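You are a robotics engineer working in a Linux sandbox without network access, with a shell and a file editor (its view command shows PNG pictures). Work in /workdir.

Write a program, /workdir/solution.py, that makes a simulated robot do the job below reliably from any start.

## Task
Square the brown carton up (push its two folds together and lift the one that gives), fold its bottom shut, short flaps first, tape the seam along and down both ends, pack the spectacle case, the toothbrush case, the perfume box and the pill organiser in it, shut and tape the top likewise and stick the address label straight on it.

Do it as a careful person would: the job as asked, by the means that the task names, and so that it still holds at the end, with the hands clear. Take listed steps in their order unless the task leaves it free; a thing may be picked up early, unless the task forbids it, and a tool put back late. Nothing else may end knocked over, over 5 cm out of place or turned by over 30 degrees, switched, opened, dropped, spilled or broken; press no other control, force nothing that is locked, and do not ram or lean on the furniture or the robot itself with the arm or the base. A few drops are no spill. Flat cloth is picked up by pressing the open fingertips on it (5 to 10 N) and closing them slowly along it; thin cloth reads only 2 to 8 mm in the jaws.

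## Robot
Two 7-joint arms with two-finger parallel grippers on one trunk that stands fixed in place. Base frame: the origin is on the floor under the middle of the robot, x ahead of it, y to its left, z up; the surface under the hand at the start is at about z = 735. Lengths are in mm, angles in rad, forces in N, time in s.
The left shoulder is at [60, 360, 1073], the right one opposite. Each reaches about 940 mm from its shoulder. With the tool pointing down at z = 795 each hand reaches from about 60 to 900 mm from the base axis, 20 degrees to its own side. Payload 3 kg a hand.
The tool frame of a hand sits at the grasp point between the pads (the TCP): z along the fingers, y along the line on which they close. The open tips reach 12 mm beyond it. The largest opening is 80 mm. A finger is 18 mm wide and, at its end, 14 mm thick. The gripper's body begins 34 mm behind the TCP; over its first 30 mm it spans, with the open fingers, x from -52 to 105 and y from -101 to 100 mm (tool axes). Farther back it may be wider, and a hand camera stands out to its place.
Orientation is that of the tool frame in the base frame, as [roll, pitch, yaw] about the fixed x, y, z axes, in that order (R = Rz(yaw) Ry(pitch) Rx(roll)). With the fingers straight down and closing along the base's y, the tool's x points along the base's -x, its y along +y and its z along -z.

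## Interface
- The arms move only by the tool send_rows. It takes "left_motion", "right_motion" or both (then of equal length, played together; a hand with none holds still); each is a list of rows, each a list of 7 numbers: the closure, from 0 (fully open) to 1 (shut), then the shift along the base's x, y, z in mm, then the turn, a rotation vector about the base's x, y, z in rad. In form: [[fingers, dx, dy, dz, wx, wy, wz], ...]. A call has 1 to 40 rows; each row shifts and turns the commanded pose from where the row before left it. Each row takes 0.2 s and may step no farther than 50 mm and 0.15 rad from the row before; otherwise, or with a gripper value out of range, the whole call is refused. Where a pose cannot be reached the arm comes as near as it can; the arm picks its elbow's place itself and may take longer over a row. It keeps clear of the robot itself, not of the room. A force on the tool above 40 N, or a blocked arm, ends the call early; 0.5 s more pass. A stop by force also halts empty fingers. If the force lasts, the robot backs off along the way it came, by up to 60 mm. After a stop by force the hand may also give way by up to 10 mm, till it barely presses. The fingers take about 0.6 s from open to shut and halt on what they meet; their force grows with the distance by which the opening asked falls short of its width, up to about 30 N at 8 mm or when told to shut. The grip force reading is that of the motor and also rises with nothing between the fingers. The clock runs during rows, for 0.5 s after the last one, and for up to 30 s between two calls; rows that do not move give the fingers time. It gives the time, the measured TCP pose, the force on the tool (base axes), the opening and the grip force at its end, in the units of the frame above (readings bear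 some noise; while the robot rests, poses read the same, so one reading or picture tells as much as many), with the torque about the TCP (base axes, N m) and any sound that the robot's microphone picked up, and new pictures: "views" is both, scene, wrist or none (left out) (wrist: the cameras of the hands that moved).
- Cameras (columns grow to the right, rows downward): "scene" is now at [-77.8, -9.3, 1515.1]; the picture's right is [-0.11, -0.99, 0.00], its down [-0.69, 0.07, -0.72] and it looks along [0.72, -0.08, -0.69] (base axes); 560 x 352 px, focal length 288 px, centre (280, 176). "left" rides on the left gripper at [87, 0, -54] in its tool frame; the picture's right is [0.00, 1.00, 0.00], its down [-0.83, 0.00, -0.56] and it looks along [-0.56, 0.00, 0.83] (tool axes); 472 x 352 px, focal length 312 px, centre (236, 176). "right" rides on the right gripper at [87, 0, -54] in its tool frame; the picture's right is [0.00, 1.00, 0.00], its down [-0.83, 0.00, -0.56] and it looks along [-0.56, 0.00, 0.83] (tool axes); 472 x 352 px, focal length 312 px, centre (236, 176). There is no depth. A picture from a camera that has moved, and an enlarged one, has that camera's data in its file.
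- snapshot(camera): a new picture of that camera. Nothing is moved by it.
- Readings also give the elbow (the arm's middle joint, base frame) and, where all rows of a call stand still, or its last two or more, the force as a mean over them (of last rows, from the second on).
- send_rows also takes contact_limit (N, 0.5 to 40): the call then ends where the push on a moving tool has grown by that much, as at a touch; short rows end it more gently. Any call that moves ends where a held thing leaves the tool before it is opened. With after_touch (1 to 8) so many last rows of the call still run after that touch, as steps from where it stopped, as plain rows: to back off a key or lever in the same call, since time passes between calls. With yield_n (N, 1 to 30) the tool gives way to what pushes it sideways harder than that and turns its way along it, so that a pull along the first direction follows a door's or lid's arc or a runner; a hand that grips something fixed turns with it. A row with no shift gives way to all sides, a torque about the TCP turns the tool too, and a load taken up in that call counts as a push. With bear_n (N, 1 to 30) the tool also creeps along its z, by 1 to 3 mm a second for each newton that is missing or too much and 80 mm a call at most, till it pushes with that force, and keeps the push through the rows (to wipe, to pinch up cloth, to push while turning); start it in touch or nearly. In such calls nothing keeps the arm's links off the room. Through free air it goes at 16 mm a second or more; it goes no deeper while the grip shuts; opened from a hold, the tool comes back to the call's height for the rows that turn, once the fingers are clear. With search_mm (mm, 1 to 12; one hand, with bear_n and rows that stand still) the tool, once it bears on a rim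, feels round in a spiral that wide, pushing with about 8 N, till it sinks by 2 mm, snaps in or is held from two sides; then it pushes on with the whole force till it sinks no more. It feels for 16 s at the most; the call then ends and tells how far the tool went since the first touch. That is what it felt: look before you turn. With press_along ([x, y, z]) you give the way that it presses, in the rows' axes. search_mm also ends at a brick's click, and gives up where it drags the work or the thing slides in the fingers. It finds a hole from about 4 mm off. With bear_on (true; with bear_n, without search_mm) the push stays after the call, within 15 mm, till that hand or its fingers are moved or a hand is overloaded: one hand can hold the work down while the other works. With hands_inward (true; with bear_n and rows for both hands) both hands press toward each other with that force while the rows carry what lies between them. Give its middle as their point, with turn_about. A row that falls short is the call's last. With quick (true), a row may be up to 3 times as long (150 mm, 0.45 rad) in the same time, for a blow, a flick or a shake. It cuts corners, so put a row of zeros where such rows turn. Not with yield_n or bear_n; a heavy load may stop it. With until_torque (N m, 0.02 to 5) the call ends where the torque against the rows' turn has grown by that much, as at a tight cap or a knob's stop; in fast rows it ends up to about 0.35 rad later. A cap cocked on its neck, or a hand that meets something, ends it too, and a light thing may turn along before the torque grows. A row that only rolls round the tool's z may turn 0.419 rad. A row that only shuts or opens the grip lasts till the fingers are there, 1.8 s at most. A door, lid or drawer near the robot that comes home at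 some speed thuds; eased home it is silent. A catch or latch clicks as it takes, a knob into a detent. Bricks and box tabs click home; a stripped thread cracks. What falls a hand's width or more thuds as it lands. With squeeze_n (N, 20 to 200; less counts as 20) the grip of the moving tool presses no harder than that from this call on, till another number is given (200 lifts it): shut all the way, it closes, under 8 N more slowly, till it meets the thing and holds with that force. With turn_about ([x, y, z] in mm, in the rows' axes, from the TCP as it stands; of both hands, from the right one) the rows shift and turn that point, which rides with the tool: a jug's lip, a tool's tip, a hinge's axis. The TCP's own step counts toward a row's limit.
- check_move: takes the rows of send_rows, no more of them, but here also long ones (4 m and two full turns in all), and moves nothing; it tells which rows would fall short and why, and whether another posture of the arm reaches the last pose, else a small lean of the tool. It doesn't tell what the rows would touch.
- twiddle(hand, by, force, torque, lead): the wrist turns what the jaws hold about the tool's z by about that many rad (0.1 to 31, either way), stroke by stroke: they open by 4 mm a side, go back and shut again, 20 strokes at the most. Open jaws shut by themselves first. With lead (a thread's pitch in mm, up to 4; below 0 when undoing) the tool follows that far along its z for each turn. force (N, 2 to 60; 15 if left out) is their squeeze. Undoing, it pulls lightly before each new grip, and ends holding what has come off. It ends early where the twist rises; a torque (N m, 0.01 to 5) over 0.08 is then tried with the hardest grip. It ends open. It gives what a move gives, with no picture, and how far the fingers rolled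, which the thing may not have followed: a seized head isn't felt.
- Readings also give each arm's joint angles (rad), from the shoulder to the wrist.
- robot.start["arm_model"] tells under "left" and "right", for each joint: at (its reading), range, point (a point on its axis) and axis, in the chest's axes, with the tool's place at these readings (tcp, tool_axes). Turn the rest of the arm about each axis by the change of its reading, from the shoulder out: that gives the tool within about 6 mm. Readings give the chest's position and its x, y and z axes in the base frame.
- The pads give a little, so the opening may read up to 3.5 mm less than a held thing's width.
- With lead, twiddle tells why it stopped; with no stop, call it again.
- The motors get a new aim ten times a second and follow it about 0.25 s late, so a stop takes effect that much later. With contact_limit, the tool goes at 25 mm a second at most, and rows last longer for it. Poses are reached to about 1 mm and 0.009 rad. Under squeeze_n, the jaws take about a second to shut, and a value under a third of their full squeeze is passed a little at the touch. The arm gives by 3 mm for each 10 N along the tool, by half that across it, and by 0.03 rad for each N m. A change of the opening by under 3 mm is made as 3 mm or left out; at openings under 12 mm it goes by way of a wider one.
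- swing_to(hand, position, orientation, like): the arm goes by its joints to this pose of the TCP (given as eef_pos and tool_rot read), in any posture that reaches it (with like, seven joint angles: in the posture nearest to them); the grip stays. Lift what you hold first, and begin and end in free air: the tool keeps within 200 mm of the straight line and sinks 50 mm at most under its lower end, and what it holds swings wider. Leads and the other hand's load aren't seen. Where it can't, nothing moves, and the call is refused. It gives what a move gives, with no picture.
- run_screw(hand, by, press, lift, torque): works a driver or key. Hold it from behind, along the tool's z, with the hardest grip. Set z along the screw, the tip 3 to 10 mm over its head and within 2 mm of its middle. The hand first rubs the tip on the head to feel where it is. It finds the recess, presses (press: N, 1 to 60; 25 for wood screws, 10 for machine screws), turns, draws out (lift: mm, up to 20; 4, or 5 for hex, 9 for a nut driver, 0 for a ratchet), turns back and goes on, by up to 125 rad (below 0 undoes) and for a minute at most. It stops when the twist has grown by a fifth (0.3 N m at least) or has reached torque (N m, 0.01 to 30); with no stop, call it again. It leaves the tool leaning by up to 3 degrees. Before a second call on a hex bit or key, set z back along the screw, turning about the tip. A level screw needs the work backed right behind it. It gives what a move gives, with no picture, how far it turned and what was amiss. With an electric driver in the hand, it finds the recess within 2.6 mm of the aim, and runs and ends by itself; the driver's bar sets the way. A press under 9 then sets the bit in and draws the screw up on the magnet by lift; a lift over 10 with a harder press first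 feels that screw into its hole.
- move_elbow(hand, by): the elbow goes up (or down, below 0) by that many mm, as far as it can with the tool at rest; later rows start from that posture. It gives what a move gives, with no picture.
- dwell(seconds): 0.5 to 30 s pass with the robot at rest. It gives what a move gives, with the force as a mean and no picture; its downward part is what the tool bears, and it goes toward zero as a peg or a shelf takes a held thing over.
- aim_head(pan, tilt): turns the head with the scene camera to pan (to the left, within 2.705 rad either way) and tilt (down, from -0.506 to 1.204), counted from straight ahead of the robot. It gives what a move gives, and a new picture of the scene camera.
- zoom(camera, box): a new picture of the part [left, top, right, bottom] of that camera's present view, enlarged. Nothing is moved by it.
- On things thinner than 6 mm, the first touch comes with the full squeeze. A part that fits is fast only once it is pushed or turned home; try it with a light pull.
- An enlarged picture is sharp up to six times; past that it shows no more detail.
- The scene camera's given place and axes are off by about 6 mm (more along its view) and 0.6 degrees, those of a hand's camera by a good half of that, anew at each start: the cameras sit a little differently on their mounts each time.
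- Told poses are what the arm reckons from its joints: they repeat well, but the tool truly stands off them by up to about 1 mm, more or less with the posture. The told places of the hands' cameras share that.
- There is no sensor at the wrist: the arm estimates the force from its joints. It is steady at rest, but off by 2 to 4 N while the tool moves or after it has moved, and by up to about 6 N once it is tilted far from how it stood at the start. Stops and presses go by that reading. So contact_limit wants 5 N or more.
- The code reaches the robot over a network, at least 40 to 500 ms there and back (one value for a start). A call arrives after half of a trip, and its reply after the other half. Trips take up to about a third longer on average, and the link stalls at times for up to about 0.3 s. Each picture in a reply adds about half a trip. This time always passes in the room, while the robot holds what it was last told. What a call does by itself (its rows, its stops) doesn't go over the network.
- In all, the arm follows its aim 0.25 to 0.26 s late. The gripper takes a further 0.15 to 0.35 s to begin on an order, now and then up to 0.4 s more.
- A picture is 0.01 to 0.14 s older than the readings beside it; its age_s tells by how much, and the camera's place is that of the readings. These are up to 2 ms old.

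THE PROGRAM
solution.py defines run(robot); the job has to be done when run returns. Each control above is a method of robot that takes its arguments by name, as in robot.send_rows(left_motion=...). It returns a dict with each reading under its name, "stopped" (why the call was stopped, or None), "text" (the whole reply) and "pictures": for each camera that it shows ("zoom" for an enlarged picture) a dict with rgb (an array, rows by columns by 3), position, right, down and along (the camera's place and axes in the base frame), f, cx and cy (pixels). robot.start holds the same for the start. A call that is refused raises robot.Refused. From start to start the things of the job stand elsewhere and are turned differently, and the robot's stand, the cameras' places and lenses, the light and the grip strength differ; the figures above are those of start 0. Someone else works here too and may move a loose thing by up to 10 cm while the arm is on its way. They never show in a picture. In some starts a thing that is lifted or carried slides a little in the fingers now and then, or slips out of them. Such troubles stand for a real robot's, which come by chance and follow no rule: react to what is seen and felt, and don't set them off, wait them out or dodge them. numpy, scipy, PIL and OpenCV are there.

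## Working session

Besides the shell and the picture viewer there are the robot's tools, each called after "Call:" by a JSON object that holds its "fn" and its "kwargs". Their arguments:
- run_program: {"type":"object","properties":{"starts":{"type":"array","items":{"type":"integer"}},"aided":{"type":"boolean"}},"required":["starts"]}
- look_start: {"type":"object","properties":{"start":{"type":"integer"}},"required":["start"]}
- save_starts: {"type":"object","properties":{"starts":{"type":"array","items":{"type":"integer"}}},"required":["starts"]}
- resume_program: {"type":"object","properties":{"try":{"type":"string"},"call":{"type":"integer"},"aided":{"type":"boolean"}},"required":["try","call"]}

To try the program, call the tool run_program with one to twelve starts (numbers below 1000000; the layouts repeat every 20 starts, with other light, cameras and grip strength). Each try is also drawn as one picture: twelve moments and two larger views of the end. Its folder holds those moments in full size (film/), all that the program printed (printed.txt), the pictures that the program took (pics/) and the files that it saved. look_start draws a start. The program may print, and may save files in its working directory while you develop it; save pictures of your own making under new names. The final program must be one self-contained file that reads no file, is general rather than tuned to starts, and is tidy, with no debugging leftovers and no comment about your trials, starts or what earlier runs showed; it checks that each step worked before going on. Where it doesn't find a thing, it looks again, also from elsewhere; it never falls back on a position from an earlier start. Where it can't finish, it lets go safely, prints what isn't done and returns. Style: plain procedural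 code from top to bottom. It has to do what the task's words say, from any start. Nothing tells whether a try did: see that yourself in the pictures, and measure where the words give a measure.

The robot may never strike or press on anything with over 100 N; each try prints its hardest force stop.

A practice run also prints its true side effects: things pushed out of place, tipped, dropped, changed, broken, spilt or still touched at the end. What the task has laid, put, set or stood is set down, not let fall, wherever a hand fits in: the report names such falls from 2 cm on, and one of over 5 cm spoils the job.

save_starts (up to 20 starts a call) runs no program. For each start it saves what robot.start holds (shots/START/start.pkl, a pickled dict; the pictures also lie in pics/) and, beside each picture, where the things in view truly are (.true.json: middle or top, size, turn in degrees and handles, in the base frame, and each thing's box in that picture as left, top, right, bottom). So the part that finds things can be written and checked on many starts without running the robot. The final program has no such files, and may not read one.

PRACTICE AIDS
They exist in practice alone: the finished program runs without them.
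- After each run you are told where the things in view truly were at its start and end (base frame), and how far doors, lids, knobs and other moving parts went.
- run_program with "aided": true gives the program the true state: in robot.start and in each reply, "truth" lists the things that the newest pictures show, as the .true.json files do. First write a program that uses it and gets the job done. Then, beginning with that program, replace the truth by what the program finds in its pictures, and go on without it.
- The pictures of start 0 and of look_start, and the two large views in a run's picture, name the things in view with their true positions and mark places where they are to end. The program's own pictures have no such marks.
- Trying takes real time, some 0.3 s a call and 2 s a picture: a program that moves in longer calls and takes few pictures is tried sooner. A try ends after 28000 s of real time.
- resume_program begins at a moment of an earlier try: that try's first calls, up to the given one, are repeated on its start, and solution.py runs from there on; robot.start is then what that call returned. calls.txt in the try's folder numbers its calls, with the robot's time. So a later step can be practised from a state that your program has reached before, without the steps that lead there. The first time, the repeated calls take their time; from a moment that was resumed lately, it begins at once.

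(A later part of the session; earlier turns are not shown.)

```bash
cd /workdir && cat src/b_kin.py src/d_see.py; cat dev/build.py; cat dev/lg.sh dev/f.sh dev/ed.py; ls runs | tail -15
```

```text
# ---------------------------------------------------------------- the arms' kinematics

LIMITS = np.array([[-2.862, 2.862], [-1.727, 1.727], [-2.862, 2.862], [.105, 3.036],
                   [-2.862, 2.862], [-.575, 3.124], [-3.647, 2.076]])
SHOULDER = {'left': vec(60, 360, 1073), 'right': vec(60, -360, 1073)}
SENSE = {'left': vec(-1, 1, -1, 1, -1, 1, -1), 'right': np.ones(7)}
LINKS = np.array([[0, 0, 0], [0, 0, 0], [0, 0, 316], [82.5, 0, 0], [-82.5, 0, 384], [0, 0, 0], [-88, 0, 0]])
REST = vec(0, -.5, 0, 1.9, 0, 1.74, 0)
# Balls that fill an arm, as (link, centre, radius), and a hand without its fingers, as (centre, radius).
ARM_BALLS = [(2, (0, 0, 0), 58), (2, (0, 0, -100), 62), (3, (0, 68, 0), 50), (3, (0, -68, 0), 50),
             (3, (-82.5, 0, 80), 60), (4, (0, 0, -200), 62), (4, (0, 0, 0), 58), (4, (0, 85, 0), 48),
             (4, (0, -85, 0), 48), (6, (0, 0, -35), 50), (6, (0, 0, 60), 50)]
ARM_RADII = np.array([ball[2] for ball in ARM_BALLS])
HAND_BALLS = np.array([(0, y, z, r) for y in (-80, -54, -27, 0, 27, 54, 80) for z, r in ((-56, 23), (-80, 27))]
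                      + [(-37, 0, -60, 15), (-37, 0, -80, 15), (55, 0, -68, 16), (86, 0, -62, 19)])


def about(axis, angles):
    matrix = np.zeros(np.shape(angles) + (3, 3))
    j, k = (axis + 1) % 3, (axis + 2) % 3
    matrix[..., axis, axis] = 1
    matrix[..., j, j] = matrix[..., k, k] = np.cos(angles)
    matrix[..., k, j] = np.sin(angles)
    matrix[..., j, k] = -np.sin(angles)
    return matrix


def chain(hand, q):
    """The frames of the seven joints and of the tool, for any array of postures."""
    q = q * SENSE[hand]
    p, R, frames = SHOULDER[hand], np.eye(3), []
    for i in range(7):
        p = p + R @ LINKS[i]
        R = R @ about(1 if i % 2 else 2, q[..., i])
        frames.append((p + 0 * R[..., 0], R))
    return frames + [(p + 207 * R[..., 2], R)]


def arm_balls(hand, q):
    frames = chain(hand, q)
    return np.stack([frames[i][0] + frames[i][1] @ vec(*centre) for i, centre, _ in ARM_BALLS], -2)


def hand_balls(p, R, closure=0.):
    """Rows of centre and radius that fill a hand with its fingers."""
    half = 40 * (1 - closure)
    fingers = [(0, side * (half + r - 1), z, r) for side in (1, -1) for z, r in ((5, 8), (-9, 10), (-24, 13))]
    balls = np.vstack([fingers, HAND_BALLS])
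    return np.c_[p + balls[:, :3] @ R.T, balls[:, 3]]


def swept(route):
    """The balls of a hand all along a route."""
    return np.vstack([hand_balls(*route[0])] + [hand_balls(p, R, *b[2:]) for a, b in zip(route, route[1:]) for p, R in between(a, b, 12, .12)])


def specks(boxes):
    """Balls of no size all over the boxes."""
    shares = np.mgrid[0:1:9j, 0:1:3j, 0:1:3j].reshape(3, -1).T
    return np.vstack([np.c_[box[0] + shares @ (box[[4, 2, 1]] - box[0]), 0 * shares[:, 0]] for box in boxes])


def room(balls, boxes, by=0.):
    """The least gap between the boxes and the balls, shifted by so much; it is exact up to 30 mm."""
    low = balls[balls[:, 2] - balls[:, 3] < np.max(boxes, axis=(0, 1))[2] + 30]
    return (distance(low[:, :3] + by, boxes) - low[:, 3]).min(initial=30)


def postures(hand, p, R, n=120):
    """All postures that reach a pose, for n angles of the last joint."""
    q7 = np.tile(np.linspace(-np.pi, np.pi, n, endpoint=False), 4)
    wrist_over, shoulder = np.repeat([0, 0, 1, 1], n), np.repeat([1, -1, 1, -1], n)
    R6 = R @ about(2, -q7)
    wrist = p - 207 * R[:, 2] + 88 * R6[..., 0] - SHOULDER[hand]
    a, b = 316 * 384 - 82.5 ** 2, 82.5 * 700
    with np.errstate(invalid='ignore', divide='ignore'):
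        q4 = np.arctan2(b, a) + np.arccos(((wrist ** 2).sum(1) - 2 * 82.5 ** 2 - 316 ** 2 - 384 ** 2) / 2 / np.hypot(a, b))
        u = about(1, -q4) @ vec(82.5, 0, 316) + LINKS[4]
        w = np.einsum('nji,nj->ni', R6, wrist)
        q5 = np.arcsin(-w[:, 1] / u[:, 0])
    q5 = np.where(wrist_over, np.pi - q5, q5)
    q6 = np.arctan2(u[:, 0] * np.cos(q5), u[:, 2]) - np.arctan2(w[:, 0], w[:, 2])
    z = R6 @ about(1, -q6) @ about(2, -q5) @ about(1, -q4)
    q1 = np.arctan2(shoulder * z[:, 1, 2], shoulder * z[:, 0, 2])
    q2 = shoulder * np.arccos(np.clip(z[:, 2, 2], -1, 1))
    q3 = np.arctan2(shoulder * z[:, 2, 1], -shoulder * z[:, 2, 0])
    q = np.stack([q1, q2, q3, q4, q5, q6, q7], 1) * SENSE[hand]
    q = wrap(q[np.isfinite(q).all(1)] - LIMITS.mean(1), 2 * np.pi) + LIMITS.mean(1)
    return q[((q > LIMITS[:, 0]) & (q < LIMITS[:, 1])).all(1)]


def in_reach(hand, waypoint):
    """Whether the arm gets there without stretching out straight."""
    return (postures(hand, *waypoint[:2])[:, 3] > .75).any()


def within_reach(hand, waypoint, spare=20):
    """The waypoint, drawn toward the shoulder till the arm reaches it with so much to spare."""
    inward = unit((SHOULDER[hand] - waypoint[0]) * vec(1, 1, 0))
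    return raised(waypoint, inward * next((by for by in range(0, 300, 8) if in_reach(hand, raised(waypoint, inward * (by - spare)))), 300))


def track(hand, q, poses):
    """The joint paths (pose, posture, joint) that the arm takes along the poses from the postures q."""
    q, path = np.atleast_2d(q), []
    for p, R in poses:
        for _ in range(3):
            frames = chain(hand, q)
            tip, facing = frames[-1]
            axes = np.stack([frames[i][1][..., 1 if i % 2 else 2] * SENSE[hand][i] for i in range(7)], 1)
            arms = tip[:, None] - np.stack([frames[i][0] for i in range(7)], 1)
            J = np.concatenate([np.cross(axes, arms) / 1000, axes], 2)
            error = np.concatenate([(p - tip) / 1000, Rotation.from_matrix(R @ facing.transpose(0, 2, 1)).as_rotvec()], 1)
            change = J @ np.linalg.solve(J.transpose(0, 2, 1) @ J + 1e-4 * np.eye(6), error[..., None])
            q = q + np.clip(change[..., 0], -.3, .3)
        path.append(q)


# ---------------------------------------------------------------- pictures

# Colours against the table's grey, as (least hue, most hue, least saturation, most saturation, least brightness).
COLOURS = {'carton': (15, 48, .25, 9, .08), 'tape': (20, 47, .78, 9, .1), 'gun': (-15, 50, .52, 9, .08),
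           'red': (-20, 17, .45, 9, .12),
           'spectacle case': (-170, -105, .22, 9, .1), 'perfume box': (-55, 4, .12, .55, .45),
           'toothbrush case': (155, 205, .32, 9, .1), 'pill organiser': (46, 75, .65, 9, .2),
           'label': (-180, 180, 0, .2, 1.22), 'paper': (-180, 180, 0, .22, .65), 'not dark': (-180, 180, 0, 9, .65)}


def project(view, points, mount=None):
    """Pixels and depths of points; mount is the camera's error as a shift and a rotation vector."""
    mount = S['mount'][view['camera']] if mount is None else mount
    local = ((points - view['position']) @ view['axes'].T - mount[:3]) @ Rotation.from_rotvec(mount[3:]).as_matrix()
    depth = np.maximum(local[..., 2:], 5.)
    return view['f'] * local[..., :2] / depth + vec(view['cx'] - .5, view['cy'] - .5), depth[..., 0]


def on_level(view, pixel, z):
    """Where the ray through a pixel meets the height z."""
    mount = S['mount'][view['camera']]
    ray = vec(pixel[0] + .5 - view['cx'], pixel[1] + .5 - view['cy'], view['f'])
    ray = Rotation.from_rotvec(mount[3:]).apply(ray) @ view['axes']
    origin = view['position'] + mount[:3] @ view['axes']
    return origin + ray * (z - origin[2]) / min(ray[2], -1e-6)


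def sample(image, pixels):
    """An image's values at these pixels, and nan outside it."""
    grid = np.clip(pixels, -9, 9999).astype(np.float32).reshape(-1, 1 if pixels.ndim < 3 else pixels.shape[-2], 2)
    values = cv2.remap(image.astype(np.float32), grid, None, cv2.INTER_LINEAR, borderValue=(np.nan,) * 3)
    return values.reshape(pixels.shape[:-1] + image.shape[2:])


def silhouette(view, boxes):
    image = np.zeros(view['rgb'].shape[:2], np.uint8)
    for pixels in project(view, boxes)[0]:
        cv2.fillConvexPoly(image, cv2.convexHull(np.clip(pixels * 8, -1e5, 1e5).astype(np.int32)), 1, shift=3)
    return image


def hidden_by_robot(view):
    """The pixels that the robot itself covers."""
    hidden = np.zeros(view['rgb'].shape[:2], np.uint8)
    for hand in HANDS:
        p, R = pose(hand)
        half = S[hand + '_width'] / 2
        fingers = [block((-11, side * (half - 1), -36), (11, side * (half + thick), tip), R.T, p)
                   for side in (1, -1) for thick, tip in ((18, 14), (30, -12))]
        hidden |= silhouette(view, np.array(fingers))
        if hand == view['camera']:
            continue
        arm = np.c_[arm_balls(hand, joints(hand)), ARM_RADII]
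        limbs = [np.linspace(arm[i], arm[j], 6) for i, j in ((0, 1), (4, 5), (5, 7), (5, 8), (6, 9), (9, 10))]
        balls = np.vstack(limbs + [arm, hand_balls(p, R)[6:]])
        for pixel, depth, radius in zip(*project(view, balls[:, :3]), balls[:, 3]):
            if depth > radius and np.abs(pixel).max() < 1e4:
                cv2.circle(hidden, (int(pixel[0]), int(pixel[1])), int(view['f'] * (radius + 6) / depth), 1, -1)
    return hidden > 0


def make_view(camera, picture):
    view = dict(picture, camera=camera, axes=np.array([picture[k] for k in ('right', 'down', 'along')], float))
    view['hidden'] = hidden_by_robot(view)
    return view


def set_white(views):
    """Take a camera's grey from the middle of the table."""
    near, right, left = S['table']
    grid = np.mgrid[near + 20:near + 340:40j, right + 230:left - 100:60j].reshape(2, -1).T
    points = np.c_[grid, np.full(len(grid), TABLE)]
    colours = np.vstack([sample(np.where(v['hidden'][..., None], np.nan, v['rgb']), project(v, points)[0]) for v in views])
    logs = np.log(colours[np.isfinite(colours).all(1)] + 5)
    greys = logs[np.ptp(logs, axis=1) < .28]
    white = np.median(greys if len(greys) > 20 else logs, axis=0)
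    for reach in (.2, .12, .08):
        off = logs - white
        near = (np.ptp(off, axis=1) < reach) & (np.abs(off[:, 1]) < .3)
        white = np.median(logs[near], axis=0) if near.any() else white
    S['white'][views[0]['camera']] = np.exp(white) - 5


def mask(view, colour):
    """Which pixels have this colour."""
    if colour not in view:
        light = cv2.GaussianBlur(view['rgb'].astype(np.float32), (0, 0), .8) / S['white'][view['camera']]
        r, g, b = np.log(light + .02).transpose(2, 0, 1)
        x, y = (2 * r - g - b) / 6 ** .5, (g - b) / 2 ** .5
        hue0, hue1, pale, deep, dark = COLOURS[colour]
        saturation = np.hypot(x, y)
        view[colour] = (((np.degrees(np.arctan2(y, x)) - hue0) % 360 <= hue1 - hue0) & (saturation >= pale) & (saturation < deep)
                        & (light.max(2) > dark))
    return view[colour]


def outline(view, boxes, colour, reach):
    """Match points on the outline of the boxes with the nearest border of the colour, within reach mm.

    Gives the points (as two corners and a share), the normals in mm a pixel, the matched pixels and the number tried.
    """
    pixels = project(view, boxes)[0]
    ends, shares = [], []
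    for k, corners in enumerate(pixels):
        hull = cv2.convexHull(corners.astype(np.float32), returnPoints=False)[:, 0]
        for i, j in zip(hull, np.roll(hull, -1)):
            n = min(int(np.linalg.norm(corners[j] - corners[i]) / 5), 150)
            ends += [(8 * k + i, 8 * k + j)] * n
            shares += list((np.arange(n) + .5) / n)
    ends, shares = np.array(ends + [(0, 7)]), np.array(shares + [.5])[:, None]
    a, b = boxes.reshape(-1, 3)[ends.T]
    at, depth = project(view, a + (b - a) * shares)
    along = np.diff(pixels.reshape(-1, 2)[ends], axis=1)[:, 0]
    normal = along[:, ::-1] * vec(1, -1) / (np.linalg.norm(along, axis=1, keepdims=True) + 1e-9)
    scale = depth / view['f']
    offsets = np.linspace(-1, 1, 41) * np.maximum(reach / scale, 2.5)[:, None]
    lines = at[:, None] + offsets[..., None] * normal[:, None]
    seen = (sample(silhouette(view, boxes), at + 2.5 * normal) < .1) & (sample(view['hidden'], lines).sum(1) == 0)
    profile = sample(cv2.GaussianBlur(mask(view, colour).astype(np.float32), (0, 0), 1), lines) - .5
    steps = (profile[:, :-1] >= 0) & (profile[:, 1:] < 0)
    rows, i = np.arange(len(at)), np.where(steps, np.abs(np.arange(40) - 19.5), 99).argmin(1)
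    found = seen & steps[rows, i]
    part = profile[rows, i] / (profile[rows, i] - profile[rows, i + 1] + 1e-9)
    border = lines[rows, i] + part[:, None] * (lines[rows, i + 1] - lines[rows, i])
    return ends[found], shares[found], (normal * scale[:, None])[found], border[found], seen.sum()


def fit(model, guess, spread, colour, views, reaches=(14, 8, 4), cameras=()):
    """Fit model(*values) to the borders of a colour, and with it the mounts of the named cameras.

    The values stay within about spread of the guess. Gives them and the share of the outline that matches.
    """
    n = len(guess)
    values = np.r_[guess, np.zeros(6 * len(cameras))]
    prior = values.copy()
    spread = np.r_[spread, np.ravel([vec(4, 4, 7, .008, .008, .008) * (1 if c == 'scene' else .55) for c in cameras])]

    def errors(values):
        corners = model(*values[:n]).reshape(-1, 3)
        mounts = dict(zip(cameras, values[n:].reshape(-1, 6)))
        out = []
        for view, (ends, shares, normal, border, _) in zip(views, matches):
            a, b = corners[ends.T]
            out.append(((project(view, a + (b - a) * shares, mounts.get(view['camera']))[0] - border) * normal).sum(1))
        return np.concatenate(out)

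    def cost(values):
        off = errors(values)
        return np.r_[np.sign(off) * np.sqrt(np.log1p((off * 4 / reach) ** 2)), 2 * (values - prior) / spread]

    for reach in reaches:
        matches = [outline(view, model(*values[:n]), colour, reach) for view in views]
        values = least_squares(cost, values, x_scale=spread, max_nfev=12).x
        S['mount'].update(zip(cameras, values[n:].reshape(-1, 6)))
    return values[:n], (np.abs(errors(values)) < 2.5).sum() / max(sum(match[4] for match in matches), 25)


def search(model, starts, colour, views):
    """From each start, shift and turn the model till it covers the most of the colour; the best come first."""
    gains = [np.where(view['hidden'], 0, mask(view, colour) * 2 - 1).astype(np.int8) for view in views]

    def cover(values):
        boxes = model(*values)
        return sum((silhouette(view, boxes) * gain).sum() for view, gain in zip(views, gains))

    results = []
    for start in starts:
        values = np.array(start, float)
        best = cover(values)
        for step in (24, 12, 6, 3):
            for _ in range(8):
                trials = values + np.eye(3, len(values))[[0, 1, 2, 0, 1, 2]] * vec(1, 1, .6, -1, -1, -.6)[:, None] * step
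                scores = [cover(trial) for trial in trials]
                if max(scores) <= best:
                    break
                values, best = trials[np.argmax(scores)], max(scores)
        results.append((best, values))
    return [values for _, values in sorted(results, key=lambda result: -result[0])]


def on_feeder(view, place):
    """The share of the feeder round a label at this place that is dark, as it should be."""
    rim = (silhouette(view, feeder(*place[:2], 0)) > silhouette(view, label(*place[:2], 0))) & ~view['hidden']
    return (rim & ~mask(view, 'not dark')).sum() / max(rim.sum(), 1)


def patches(view, colour, z, area):
    """The places, at height z, of the patches of a colour that are about area mm2 large in the picture."""
    image = cv2.morphologyEx((mask(view, colour) & ~view['hidden']).astype(np.uint8), cv2.MORPH_OPEN, np.ones((2, 2), np.uint8))
    _, _, stats, middles = cv2.connectedComponentsWithStats(image)
    found = []
    for pixels, middle in zip(stats[1:, cv2.CC_STAT_AREA], middles[1:]):
        place = on_level(view, middle, z)
        ratio = pixels * (project(view, place)[1] / view['f']) ** 2 / area
        if .15 < ratio < 3 and 380 < place[0] < 1080 and abs(place[1]) < 850 and (colour != 'label' or on_feeder(view, place) > .45):
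            found.append((abs(np.log(ratio)), place))
    return [place for _, place in sorted(found, key=lambda patch: patch[0])[:4]]


"""build.py [final] | [run folder prefix or -] [state tag] [first] [last] [extra files]"""
import sys,glob,base64,pickle
src=''.join(open(f).read() for f in sorted(glob.glob('/workdir/src/?_*.py'))); a=sys.argv[1:]
if a[0]!='final':
    res=None
    if a[0]!='-':
        d=sorted(glob.glob('/workdir/runs/%s*'%a[0]))[0]; b=open('%s/state_%s.pkl'%(d,a[1]),'rb').read(); res=base64.b64encode(b).decode(); print('resume',d.split('/')[-1],'call',pickle.loads(b)[1])
    src+='\nRESUME=%r\nFIRST,LAST=%s,%s\n'%(res,a[2],a[3])+open('/workdir/dev/harness.py').read()+''.join(open(f).read() for f in a[4:])
compile(src,'solution.py','exec'); open('/workdir/solution.py','w').write(src)
#!/bin/bash
for d in $(ls -d /workdir/runs/$(basename $(ls -d /workdir/runs/[0-9]* | tail -1) | cut -c1-3)*); do echo "=== $(basename $d)"; cut -c1-260 $d/log.txt | sed 's/ w0.0 g[12].\..//g; s/  */ /g; s/\[ /[/g' | grep -E "${1:-.}"; grep -A12 Traceback $d/printed.txt | tail -6; done
f () 
{ 
    awk -v a=$2 -v b=$3 '{n=substr($1,2)+0; if(n>=a&&n<=b)print}' runs/$1/log.txt | cut -c1-230 | sed 's/  */ /g'
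}
def sub(path, old, new):
    s=open(path).read(); assert s.count(old)==1,(path,old,s.count(old)); open(path,'w').write(s.replace(old,new))
def span(path, a, b, new):
    s=open(path).read(); i=s.index(a); j=s.index(b,i) if b else len(s); open(path,'w').write(s[:i]+new+s[j:])
A,B,C,D,E,F,G,H,I,Z=['/workdir/src/'+n+'.py' for n in 'a_base b_kin c_models d_see e_routes f_move g_look h_steps i_label z_run'.split()]
HA='/workdir/dev/harness.py'
115_start75
116_start73
117_start68
117_start71
117_start72
117_start73
117_start75
118_start68
118_start71
118_start73
118_start75
119_start71
119_start72
119_start73
119_start74
```

View /workdir/m.png

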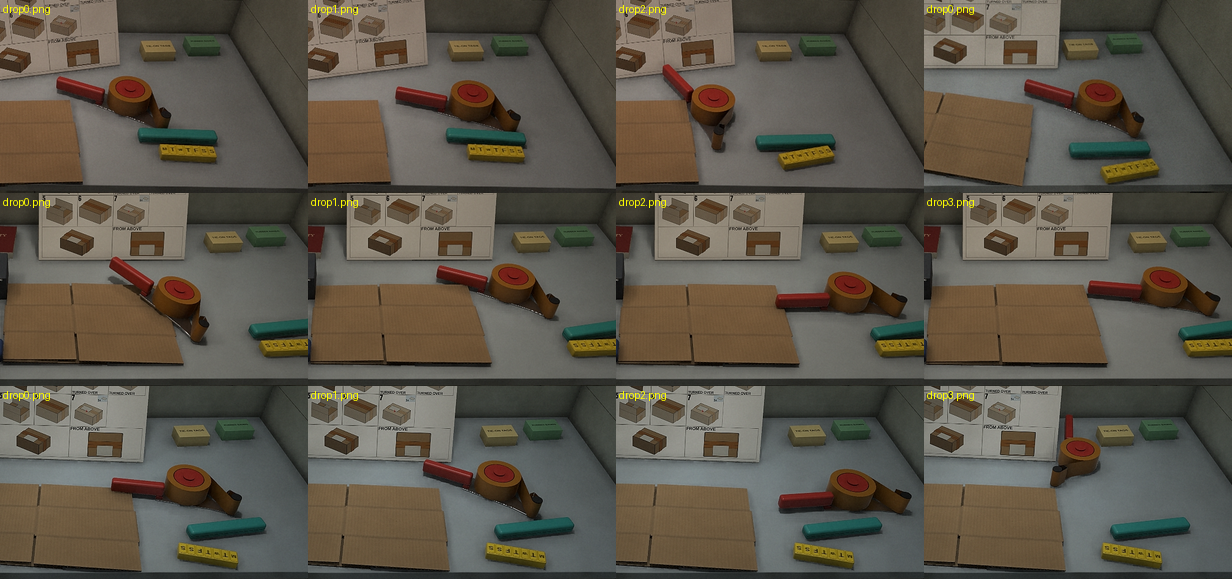

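```bash
cd /workdir && cat dev/harness.py; cat /tmp/u1.py; dev/lg.sh 'FAIL|PRINT|DROP|BACK|locate tape' | cut -c1-170 | head -90
```

```text
# ---- dev harness
import pickle, base64, builtins, traceback, time
from PIL import Image
np.set_printoptions(precision=1, suppress=True, linewidth=200)
TR = {}; N = [0]
def log(*a):
    with open('log.txt', 'a') as f: builtins.print('[%d]' % N[0], *a, file=f)
_call = call
def extra():
    return ' | '.join(l for l in S['text'].split('\n') if not any(l.startswith(k) for k in('time_s','left_','right_','chest','head pan','pictures','stops so')) and 'joints allow' not in l).replace('the force on the tool changed by as much as was asked','touch').replace("; the commanded pose now lies on the row's line, as far along as the tool got",'')[:170]
def call(name, **k):
    N[0] += 1
    r = _call(name, **k); t = r.get('truth')
    if t:
        t = t['things'] if isinstance(t, dict) else t
        TR.update({x['name']: x for x in t}); S['seen'] = [x['name'] for x in t]
    if name in ('send_rows', 'swing_to') and (r.get('stopped') or 'reach' in r['text'] or 'thud' in r['text'] or 'crack' in r['text']): log('  ', name, extra())
    return r
def show(tag=''):
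    log(tag, *['%s p%s F%s w%s g%s' % (h[0], np.array(S[h+'_eef_pos']), np.array(S[h+'_contact_force']), S[h+'_width'], S[h+'_grasp_force']) for h in HANDS], extra())
def true_place(name):
    try:
        if name in ITEMS: t = TR[name]; return vec(*t['centre'][:2], t['yaw'])
        if name == 'tape gun': t = TR['red tape gun']; return vec(*t['handles'][0][:2], t['yaw'])
        if name == 'label': t = TR['address label']; return vec(*t['centre'][:2], t['yaw'] + 90)
        c = TR['brown carton']
        if name == 'flat carton': return vec(*(vec(*c['centre'][:2]) + 85 * heading(c['yaw'])[0][:2]), c['yaw'] + 90)
        return vec(*(vec(*c['centre']) - (1 if c['centre'][2] < 830 else -1) * 86.75 * np.cross(UP, heading(c['yaw'])[0]))[:2], c['yaw'])
    except KeyError: return None
def err(name, p):
    t = true_place(name)
    return '' if t is None else 'err %s' % vec(*(p - t)[:2], wrap(p[2] - t[2]))
def true_flaps():
    k = 't' if S['upright'] else 'b'
    return ' '.join(n.split()[2][:2] + '=%g' % t['now'] for n, t in sorted(TR.items()) if 'now' in t and n in S.get('seen', ()) and n.split()[3][0] == k)
def save(view, name, boxes=None, colour=None):
    im = view['rgb'].copy()
    if colour: m = mask(view, colour).astype(np.uint8); im[(m - cv2.erode(m, np.ones((3, 3), np.uint8))) > 0] = (0, 255, 255); im[view['hidden']] //= 2
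    if boxes is not None: s = silhouette(view, boxes); im[(s - cv2.erode(s, np.ones((3, 3), np.uint8))) > 0] = (255, 0, 0)
    Image.fromarray(im).save(name + '.png')
_fit = fit
def fit(model, guess, spread, colour, views, *a):
    v, m = _fit(model, guess, spread, colour, views, *a); S['fit'] = (v, m)
    S.setdefault('fits', []).append(round(float(m), 2))
    for i, view in enumerate(views[:3]): save(view, 'f%03d_%d' % (N[0], i), model(*v), colour)
    if len(a) > 1 or len(guess) > 3 or len(views) > 1: pickle.dump(dict(views=[{k: x for k, x in w.items() if k not in COLOURS} for w in views], S=state(), TR=dict(TR), guess=guess), open('f%03d.pkl' % N[0], 'wb'))
    return v, m
_locate = locate
def locate(name, *hands):
    S['fits'] = []; p = _locate(name, *hands); log(name, hands or '', p, err(name, p), S['fits'], *([S['upset'], S['fit'][0][3:], '%.1f' % S['lift'], TR.get('red tape gun', {}).get('tilt')] if name == 'tape gun' else ['ON SIDE'] if name in ITEMS and S['size'][name] != ITEMS[name][0] else [])); return p
_measure = measure_carton
def measure_carton(flaps, *hands):
    S['fits'] = []
    try: return _measure(flaps, *hands)
    finally: v = S['fit'][0]; log('carton', v, err('carton', v[:3]), S['fits'], true_flaps())
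_hub = hub
def hub():
    h = _hub(); t = TR.get('red tape gun'); o = ''
    if t and 'red tape gun' in S['seen']:
        p, R = pose('right'); G = GUN_GRASP[1] @ R.T; H = G @ (vec(*t['handles'][0]) - p); D = G @ (vec(*t['centre']) - t['handles'][0]); o = 'true tcp %s dir %s' % (-H, D)
    b = S.get('hub', h); log('hub', h.sum(), '%.3f' % ((h ^ b).sum() / max((h | b).sum(), 1)), o, 'grip', S['right_grasp_force'], 'F', S['right_contact_force']); return h
_ml = measure_label
def measure_label():
    S['fits'] = []
    try: return _ml()
    finally: t = TR.get('address label', {}); log('label on', S['fit'][0], err('label', S['fit'][0]), S['fits'], t.get('tilt'), t.get('foot_top_z'))
_plan = plan
def plan(hand, routes, *a, **k):
    r = _plan(hand, routes, *a, **k)
    if r[0] > 25 and S.get('verbose'): log('   plan', hand, '%.1f' % r[0], r[1])
    return r
def print(*a): log('PRINT', *a); builtins.print(*a)
_contrast = contrast
def contrast(*a):
    r = _contrast(*a); S.setdefault('contrasts', []).extend(r); return r
_taped = taped
def taped():
    r = _taped(); c = np.array(S.pop('contrasts')); log('taped', r, '%.2f' % c.min() if r and c.min() > .2 else (100 * c).astype(int).tolist()); return r
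_inside = lies_inside
def lies_inside(name, place):
    r = _inside(name, place); log('inside', name, r); return r
_press = press_roller
def press_roller(*a):
    n = N[0]; w = S['right_width']; r = _press(*a); log('press %.1f in %d' % (r @ a[1], N[0] - n), 'width', w, S['right_width'], 'F', S['right_contact_force']); return r
_move = move
def move(routes, *a, **k):
    r = _move(routes, *a, **k)
    for h in routes:
        miss = S[h + '_eef_pos'] - S['aim'][h][0]
        if np.linalg.norm(miss) > 9: log('   MISS', h, miss, 'F', S[h + '_contact_force'], S[h + '_joint angles'])
    if S.get('verbose'): show(' '.join('%s=%g' % (n.split()[2][:2], t['now']) for n, t in TR.items() if 'wall' in n and n in S['seen']))
    return r
def state():
    return {k: ({a: b for a, b in v.items() if a in ('position', 'axes', 'f', 'cx', 'cy', 'camera')} | {'rgb': v['rgb'].shape} if k == 'head' else v) for k, v in S.items() if k not in ('upset', 'robot', 'pictures', 'truth', 'text', 'fit', 'fits')}
def mark(tag):
    pickle.dump((state(), N[0]), open('state_%s.pkl' % tag, 'wb')); log('== mark', tag, 't=%d' % S['time_s'])
def restore(robot):
    begin(robot)
    if RESUME:
        s, N[0] = pickle.loads(base64.b64decode(RESUME)); S.update(s); S['head']['rgb'] = np.zeros(S['head']['rgb'], np.uint8); S['text'] = ''
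def run(robot):
    restore(robot)
    try:
        for i, step in list(enumerate(STEPS))[FIRST:LAST]:
            log('##', step[0]); attempt(*step[2:], tries=step[1]); mark(i + 1)
        if 'extra_step' in globals(): extra_step()
    except Exception as e: log('FAILED',repr(e),[(f.name,f.lineno) for f in traceback.extract_tb(e.__traceback__)][1:]); show()
import glob,pickle,numpy as np
exec(''.join(open(f).read() for f in sorted(glob.glob('/workdir/src/?_*.py'))))
np.set_printoptions(precision=1,suppress=True,linewidth=200)
def load(run,tag):
    s,n=pickle.load(open('/workdir/runs/%s/state_%s.pkl'%(run,tag),'rb')); S.update(s); return n
=== 119_start71
[64] DROP 2.24 False
[99] BACK
[116] DROP 1.26 True
[154] BACK
[173] DROP 3.16 True
[259] PRINT Trying again, because the tape gun cannot be taken up
[344] PRINT Trying again, because the tape gun cannot be taken up
[429] PRINT Trying again, because the tape gun cannot be taken up
[514] FAILED RuntimeError('the tape gun cannot be taken up') [('extra_step', 1964), ('attempt', 959), ('lay_gun_down', 1536), ('take_gun', 1530)]
=== 119_start72
[62] DROP 1.32 False
[147] PRINT Trying again, because the tape gun cannot be taken up
[232] PRINT Trying again, because the tape gun cannot be taken up
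[319] PRINT Trying again, because the tape gun cannot be taken up
[375] FAILED RuntimeError('a move was stopped: stopped in row 21 (right hand): the force on the tool passed its limit at 40 N (the readings are from after the stop); the 
=== 119_start73
[63] DROP 3.73 True
[131] BACK
[148] DROP 2.23 False
[208] BACK
[224] DROP 1.51 False
[258] BACK
[274] DROP 1.36 False
[297] BACK
=== 119_start74
[62] DROP 2.06 False
[97] BACK
[114] DROP 2.15 True
[134] PRINT Trying again, because a move was stopped: stopped in row 21 (right hand): the force on the tool passed its limit at 40 N (the readings are from after the stop
[201] BACK
[216] DROP 0.81 True
[239] BACK
[256] DROP 2.80 True
[275] PRINT Trying again, because out of the reach of the right arm
[294] PRINT Trying again, because out of the reach of the right arm
[313] PRINT Trying again, because out of the reach of the right arm
[332] FAILED RuntimeError('out of the reach of the right arm') [('extra_step', 1964), ('attempt', 959), ('lay_gun_down', 1536), ('take_gun', 1518), ('slide_gun', 1482), (
```

```bash
cd /workdir && . dev/f.sh; f 119_start72 20 130 | cut -c1-150; f 119_start71 173 240| cut -c1-150; f 119_start73 63 131| cut -c1-150; wc -l solution.py; python3 dev/build.py final; wc -l solution.py
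```

```text
[26] spectacle case [617. 333.9 73.9] err [ 0. -0.1 -0.1] [0.95, 0.95, 0.78, 0.76]
[28] perfume box [716.5 367.3 72.3] err [1.5 0.3 2.3] [1.0, 1.0, 0.75, 0.77]
[30] toothbrush case [ 647.9 -363.2 -89. ] err [ 1.9 -0.2 -0. ] [1.0, 1.0, 0.92, 0.92]
[32] pill organiser [ 584.3 -392.7 101.7] err [ 1.3 0.3 -0.3] [1.0, 1.0, 0.7, 0.7]
[34] tape gun [ 782.2 -320.8 -87.9] err [1.2 1.2 0.1] [0.76, 0.76, 0.26, 0.25, 0.13, 0.12] None [] 0.0 0
[36] label [809.6 272.5 -9.1] err [ 1.6 1.5 -0.1] [1.0, 0.98]
[36] == mark 1 t=30
[40] flat carton ('right',) [731.8 -28.1 -5.6] err [ 0.2 0.6 -0.6] [1.0, 0.99]
[42] send_rows stopped in row 10 (right hand): touch
[44] send_rows right hand out of reach, approached as far as the arm can: row 29 (row 29: the arm is stretched; short by 2.0 mm and 0.0 rad)
[50] tape gun ('right',) [ 782.2 -320.8 -87.8] err [1.2 1.2 0.2] [0.91, 0.91, 0.28, 0.28, 0.21, 0.23] None [-1.6 -1.5 -4.9] -0.0 0
[53] grip 22.0 [783.7, -376.9, 766.0]
[54] hub 46884 0.000 true tcp [54.9 0.1 1.9] dir [93.6 17.2 -0.2] grip 41.2 F [-0.5, 0.5, 2.5]
[62] DROP 1.32 False
[63] == mark d0 t=96
[64] tape gun [ 843.2 -246.2 -117.2] err [ 1.2 -0.2 -0.2] [0.81, 0.81, 0.31, 0.3, 0.22, 0.2] None [] 0.0 0
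[68] tape gun ('right',) [ 841. -245. -116.7] err [-1. 1. 0.3] [0.73, 0.73, 0.38, 0.38, 0.15, 0.14] None [ 2.2 -1.9 -5.5] 2.1 0
[70] send_rows stopped in row 23 (right hand): touch
[76] tape gun [ 838.5 -249.9 -116.1] err [ 1.5 0.1 -0.1] [0.81, 0.82, 0.3, 0.31, 0.16, 0.16] None [] 0.0 0
[80] tape gun ('right',) [ 836.3 -249.1 -115.5] err [-0.7 0.9 0.5] [0.74, 0.74, 0.38, 0.39, 0.22, 0.15] None [ 4.8 -2. -3.1] 2.0 0
[82] send_rows stopped in row 22 (right hand): touch
[88] tape gun [ 838.9 -250.2 -116. ] err [ 1.9 0.8 -0. ] [0.81, 0.81, 0.3, 0.3, 0.18, 0.16] None [] 0.0 0
[92] tape gun ('right',) [ 836.3 -249.1 -115.5] err [-0.7 1.9 0.5] [0.73, 0.72, 0.4, 0.4, 0.14, 0.17] None [12.7 -0.5 1.5] 2.2 0
[94] send_rows stopped in row 22 (right hand): touch
[100] tape gun [ 839.9 -251.8 -116.1] err [ 1.9 0.2 -0.1] [0.82, 0.82, 0.29, 0.29, 0.24, 0.16] None [] 0.0 0
[104] tape gun ('right',) [ 837.7 -250.7 -115.5] err [-0.3 1.3 0.5] [0.73, 0.73, 0.4, 0.39, 0.22, 0.16] None [ 8.4 -1. -2.1] 2.0 0
[106] send_rows stopped in row 22 (right hand): touch
[112] tape gun [ 839.3 -252.2 -115.8] err [ 1.3 -0.2 0.2] [0.82, 0.82, 0.29, 0.29, 0.18, 0.18] None [] 0.0 0
[116] tape gun ('right',) [ 836.9 -251.2 -115.3] err [-1.1 0.8 0.7] [0.74, 0.74, 0.4, 0.4, 0.2, 0.16] None [12. -1.1 0.6] 2.2 0
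[118] send_rows stopped in row 22 (right hand): touch
[124] tape gun [ 838.6 -252.8 -115.4] err [ 1.6 0.2 -0.4] [0.79, 0.79, 0.29, 0.29, 0.15, 0.15] None [] 0.0 0
[128] tape gun ('right',) [ 836.2 -252. 245.1] err [-0.8 1. 0.1] [0.74, 0.74, 0.41, 0.4, 0.24, 0.17] None [ 7.2 -1.9 -4. ] 2.1 0
[130] send_rows stopped in row 22 (right hand): touch
[173] DROP 3.16 True
[174] == mark d2 t=308
[175] tape gun [ 886.7 -84.2 -149.7] err [-0.3 -0.2 1.3] [0.66, 0.66, 0.36, 0.16, 0.22, 0.22] None [] 0.0 0
[179] tape gun ('right',) [ 887.3 -84.8 -150.2] err [ 0.3 -0.8 0.8] [0.63, 0.63, 0.25, 0.24, 0.22, 0.22] None [ 8.1 -2.2 -1.2] -0.4 0
[181] send_rows stopped in row 22 (right hand): touch
[188] tape gun [ 827.3 -238.6 -124.7] err [ 0.3 -0.6 0.3] [0.96, 0.96, 0.6, 0.6, 0.49, 0.49] None [] 0.0 0
[192] tape gun ('right',) [ 827.2 -238.9 -124.8] err [ 0.2 -0.9 0.2] [0.73, 0.73, 0.37, 0.31, 0.23, 0.23] None [-4.4 -0.4 -6.5] -0.1 0
[194] send_rows stopped in row 22 (right hand): touch
[200] tape gun [ 874.9 -277.7 -133.8] err [-0.1 0.3 0.2] [0.79, 0.79, 0.35, 0.35, 0.27, 0.23] None [] 0.0 0
[204] tape gun ('right',) [ 875.2 -278.1 -133.6] err [ 0.2 -0.1 0.4] [0.72, 0.72, 0.38, 0.35, 0.19, 0.19] None [6.6 1.8 3.8] -0.4 0
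[206] send_rows stopped in row 22 (right hand): touch
[212] tape gun [ 881.8 -282.9 -134.2] err [-0.2 0.1 -0.2] [0.78, 0.78, 0.34, 0.34, 0.27, 0.25] None [] 0.0 0
[216] tape gun ('right',) [ 881.9 -283.2 -133.9] err [-0.1 -0.2 0.1] [0.71, 0.71, 0.37, 0.37, 0.17, 0.17] None [6.9 2. 2.4] -0.2 0
[218] send_rows stopped in row 22 (right hand): touch
[224] tape gun [ 884.8 -284.8 -134.1] err [-0.2 0.2 -0.1] [0.81, 0.81, 0.36, 0.36, 0.27, 0.27] None [] 0.0 0
[228] tape gun ('right',) [ 884.8 -285.3 -133.8] err [-0.2 -0.3 0.2] [0.72, 0.72, 0.38, 0.39, 0.16, 0.17] None [5. 1.4 6.1] -0.2 0
[230] send_rows stopped in row 22 (right hand): touch
[236] tape gun [ 884.8 -284.8 -134.1] err [-0.2 0.2 -0.1] [0.8, 0.8, 0.36, 0.36, 0.27, 0.27] None [] 0.0 0
[240] tape gun ('right',) [ 885. -285.4 -133.8] err [-0. -0.4 0.2] [0.72, 0.72, 0.38, 0.37, 0.18, 0.17] None [2. 1.1 4.8] -0.3 0
[63] DROP 3.73 True
[64] == mark d0 t=120
[65] tape gun [ 880.8 -278.4 -146.1] err [ 19.8 -12.4 -8.1] [0.53, 0.55, 0.32, 0.33, 0.21, 0.24] None [] 0.0 9
[69] tape gun ('right',) [ 861.6 -263.7 223.1] err [0.6 2.3 1.1] [0.64, 0.64, 0.21, 0.22, 0.19, 0.19] flat [-6.6 -1.6 -2.5] 15.1 9
[73] tape gun ('right',) [ 861.7 -263.7 223. ] err [0.7 2.3 1. ] [0.61, 0.63, 0.27, 0.27, 0.21, 0.21] flat [-3.7 -0.3 6. ] 14.5 9
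[75] send_rows stopped in row 19 (right hand): touch
[82] tape gun [ 832.2 -425.4 248.6] err [ 0.2 -0.4 -0.4] [0.82, 0.82, 0.67, 0.67, 0.62, 0.62] None [] 0.0 0
[86] tape gun ('right',) [ 831.3 -423.2 249.3] err [-0.7 1.8 0.3] [0.74, 0.74, 0.45, 0.45, 0.18, 0.21] None [-1.6 0.7 -3.2] 1.3 0
[88] send_rows stopped in row 22 (right hand): touch
[93] tape gun [ 845. -487.1 -103.9] err [1. 0.9 0.1] [0.79, 0.79, 0.24, 0.24, 0.19, 0.19] None [] 0.0 0
[97] tape gun ('right',) [ 845. -485.5 -104.1] err [ 1. 2.5 -0.1] [0.85, 0.85, 0.4, 0.4, 0.24, 0.17] None [ 5.6 -2.9 4.5] 0.0 0
[100] grip 22.0 [830.8, -541.6, 768.3]
[101] hub 60919 0.017 true tcp [55.4 -0.7 4.4] dir [93.9 16.1 1.1] grip 28.6 F [-0.2, -0.3, 1.8]
[107] tape gun ('right',) [ 822.3 -483.5 -103.8] err [1.3 2.5 0.2] [0.82, 0.82, 0.39, 0.39, 0.24, 0.21] None [-1.7 3.5 7. ] -0.3 0
[108] tape gun [ 821.3 -485.8 -104.1] err [ 0.3 0.2 -0.1] [0.77, 0.77, 0.3, 0.32, 0.21, 0.22] None [] 0.0 0
[111] tape gun ('right',) [ 822.3 -483.5 -103.8] err [1.3 2.5 0.2] [0.84, 0.84, 0.38, 0.38, 0.28, 0.19] None [-2. 3.2 6.9] -0.3 0
[114] tape gun ('right',) [ 822.3 -483.4 -103.7] err [1.3 2.6 0.3] [0.83, 0.83, 0.38, 0.38, 0.22, 0.22] None [-0.5 7.7 20.4] -0.3 0
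[117] grip 22.0 [808.6, -537.7, 766.8]
[118] hub 57456 0.057 true tcp [53.4 -0.3 2.5] dir [93.6 17.5 -0.5] grip 28.5 F [-0.6, -1.1, 1.0]
[121] hub 57439 0.009 true tcp [53.1 0.1 2.6] dir [93.6 17.3 -0.1] grip 27.8 F [0.1, -0.6, -4.7]
[130] tape gun ('right',) [ 812.2 -504. -79.6] err [0.2 3. 0.4] [0.86, 0.86, 0.28, 0.28, 0.25, 0.25] None [ 2. -3.8 -6. ] 0.1 0
[131] BACK
1964 solution.py
1828 solution.py
```

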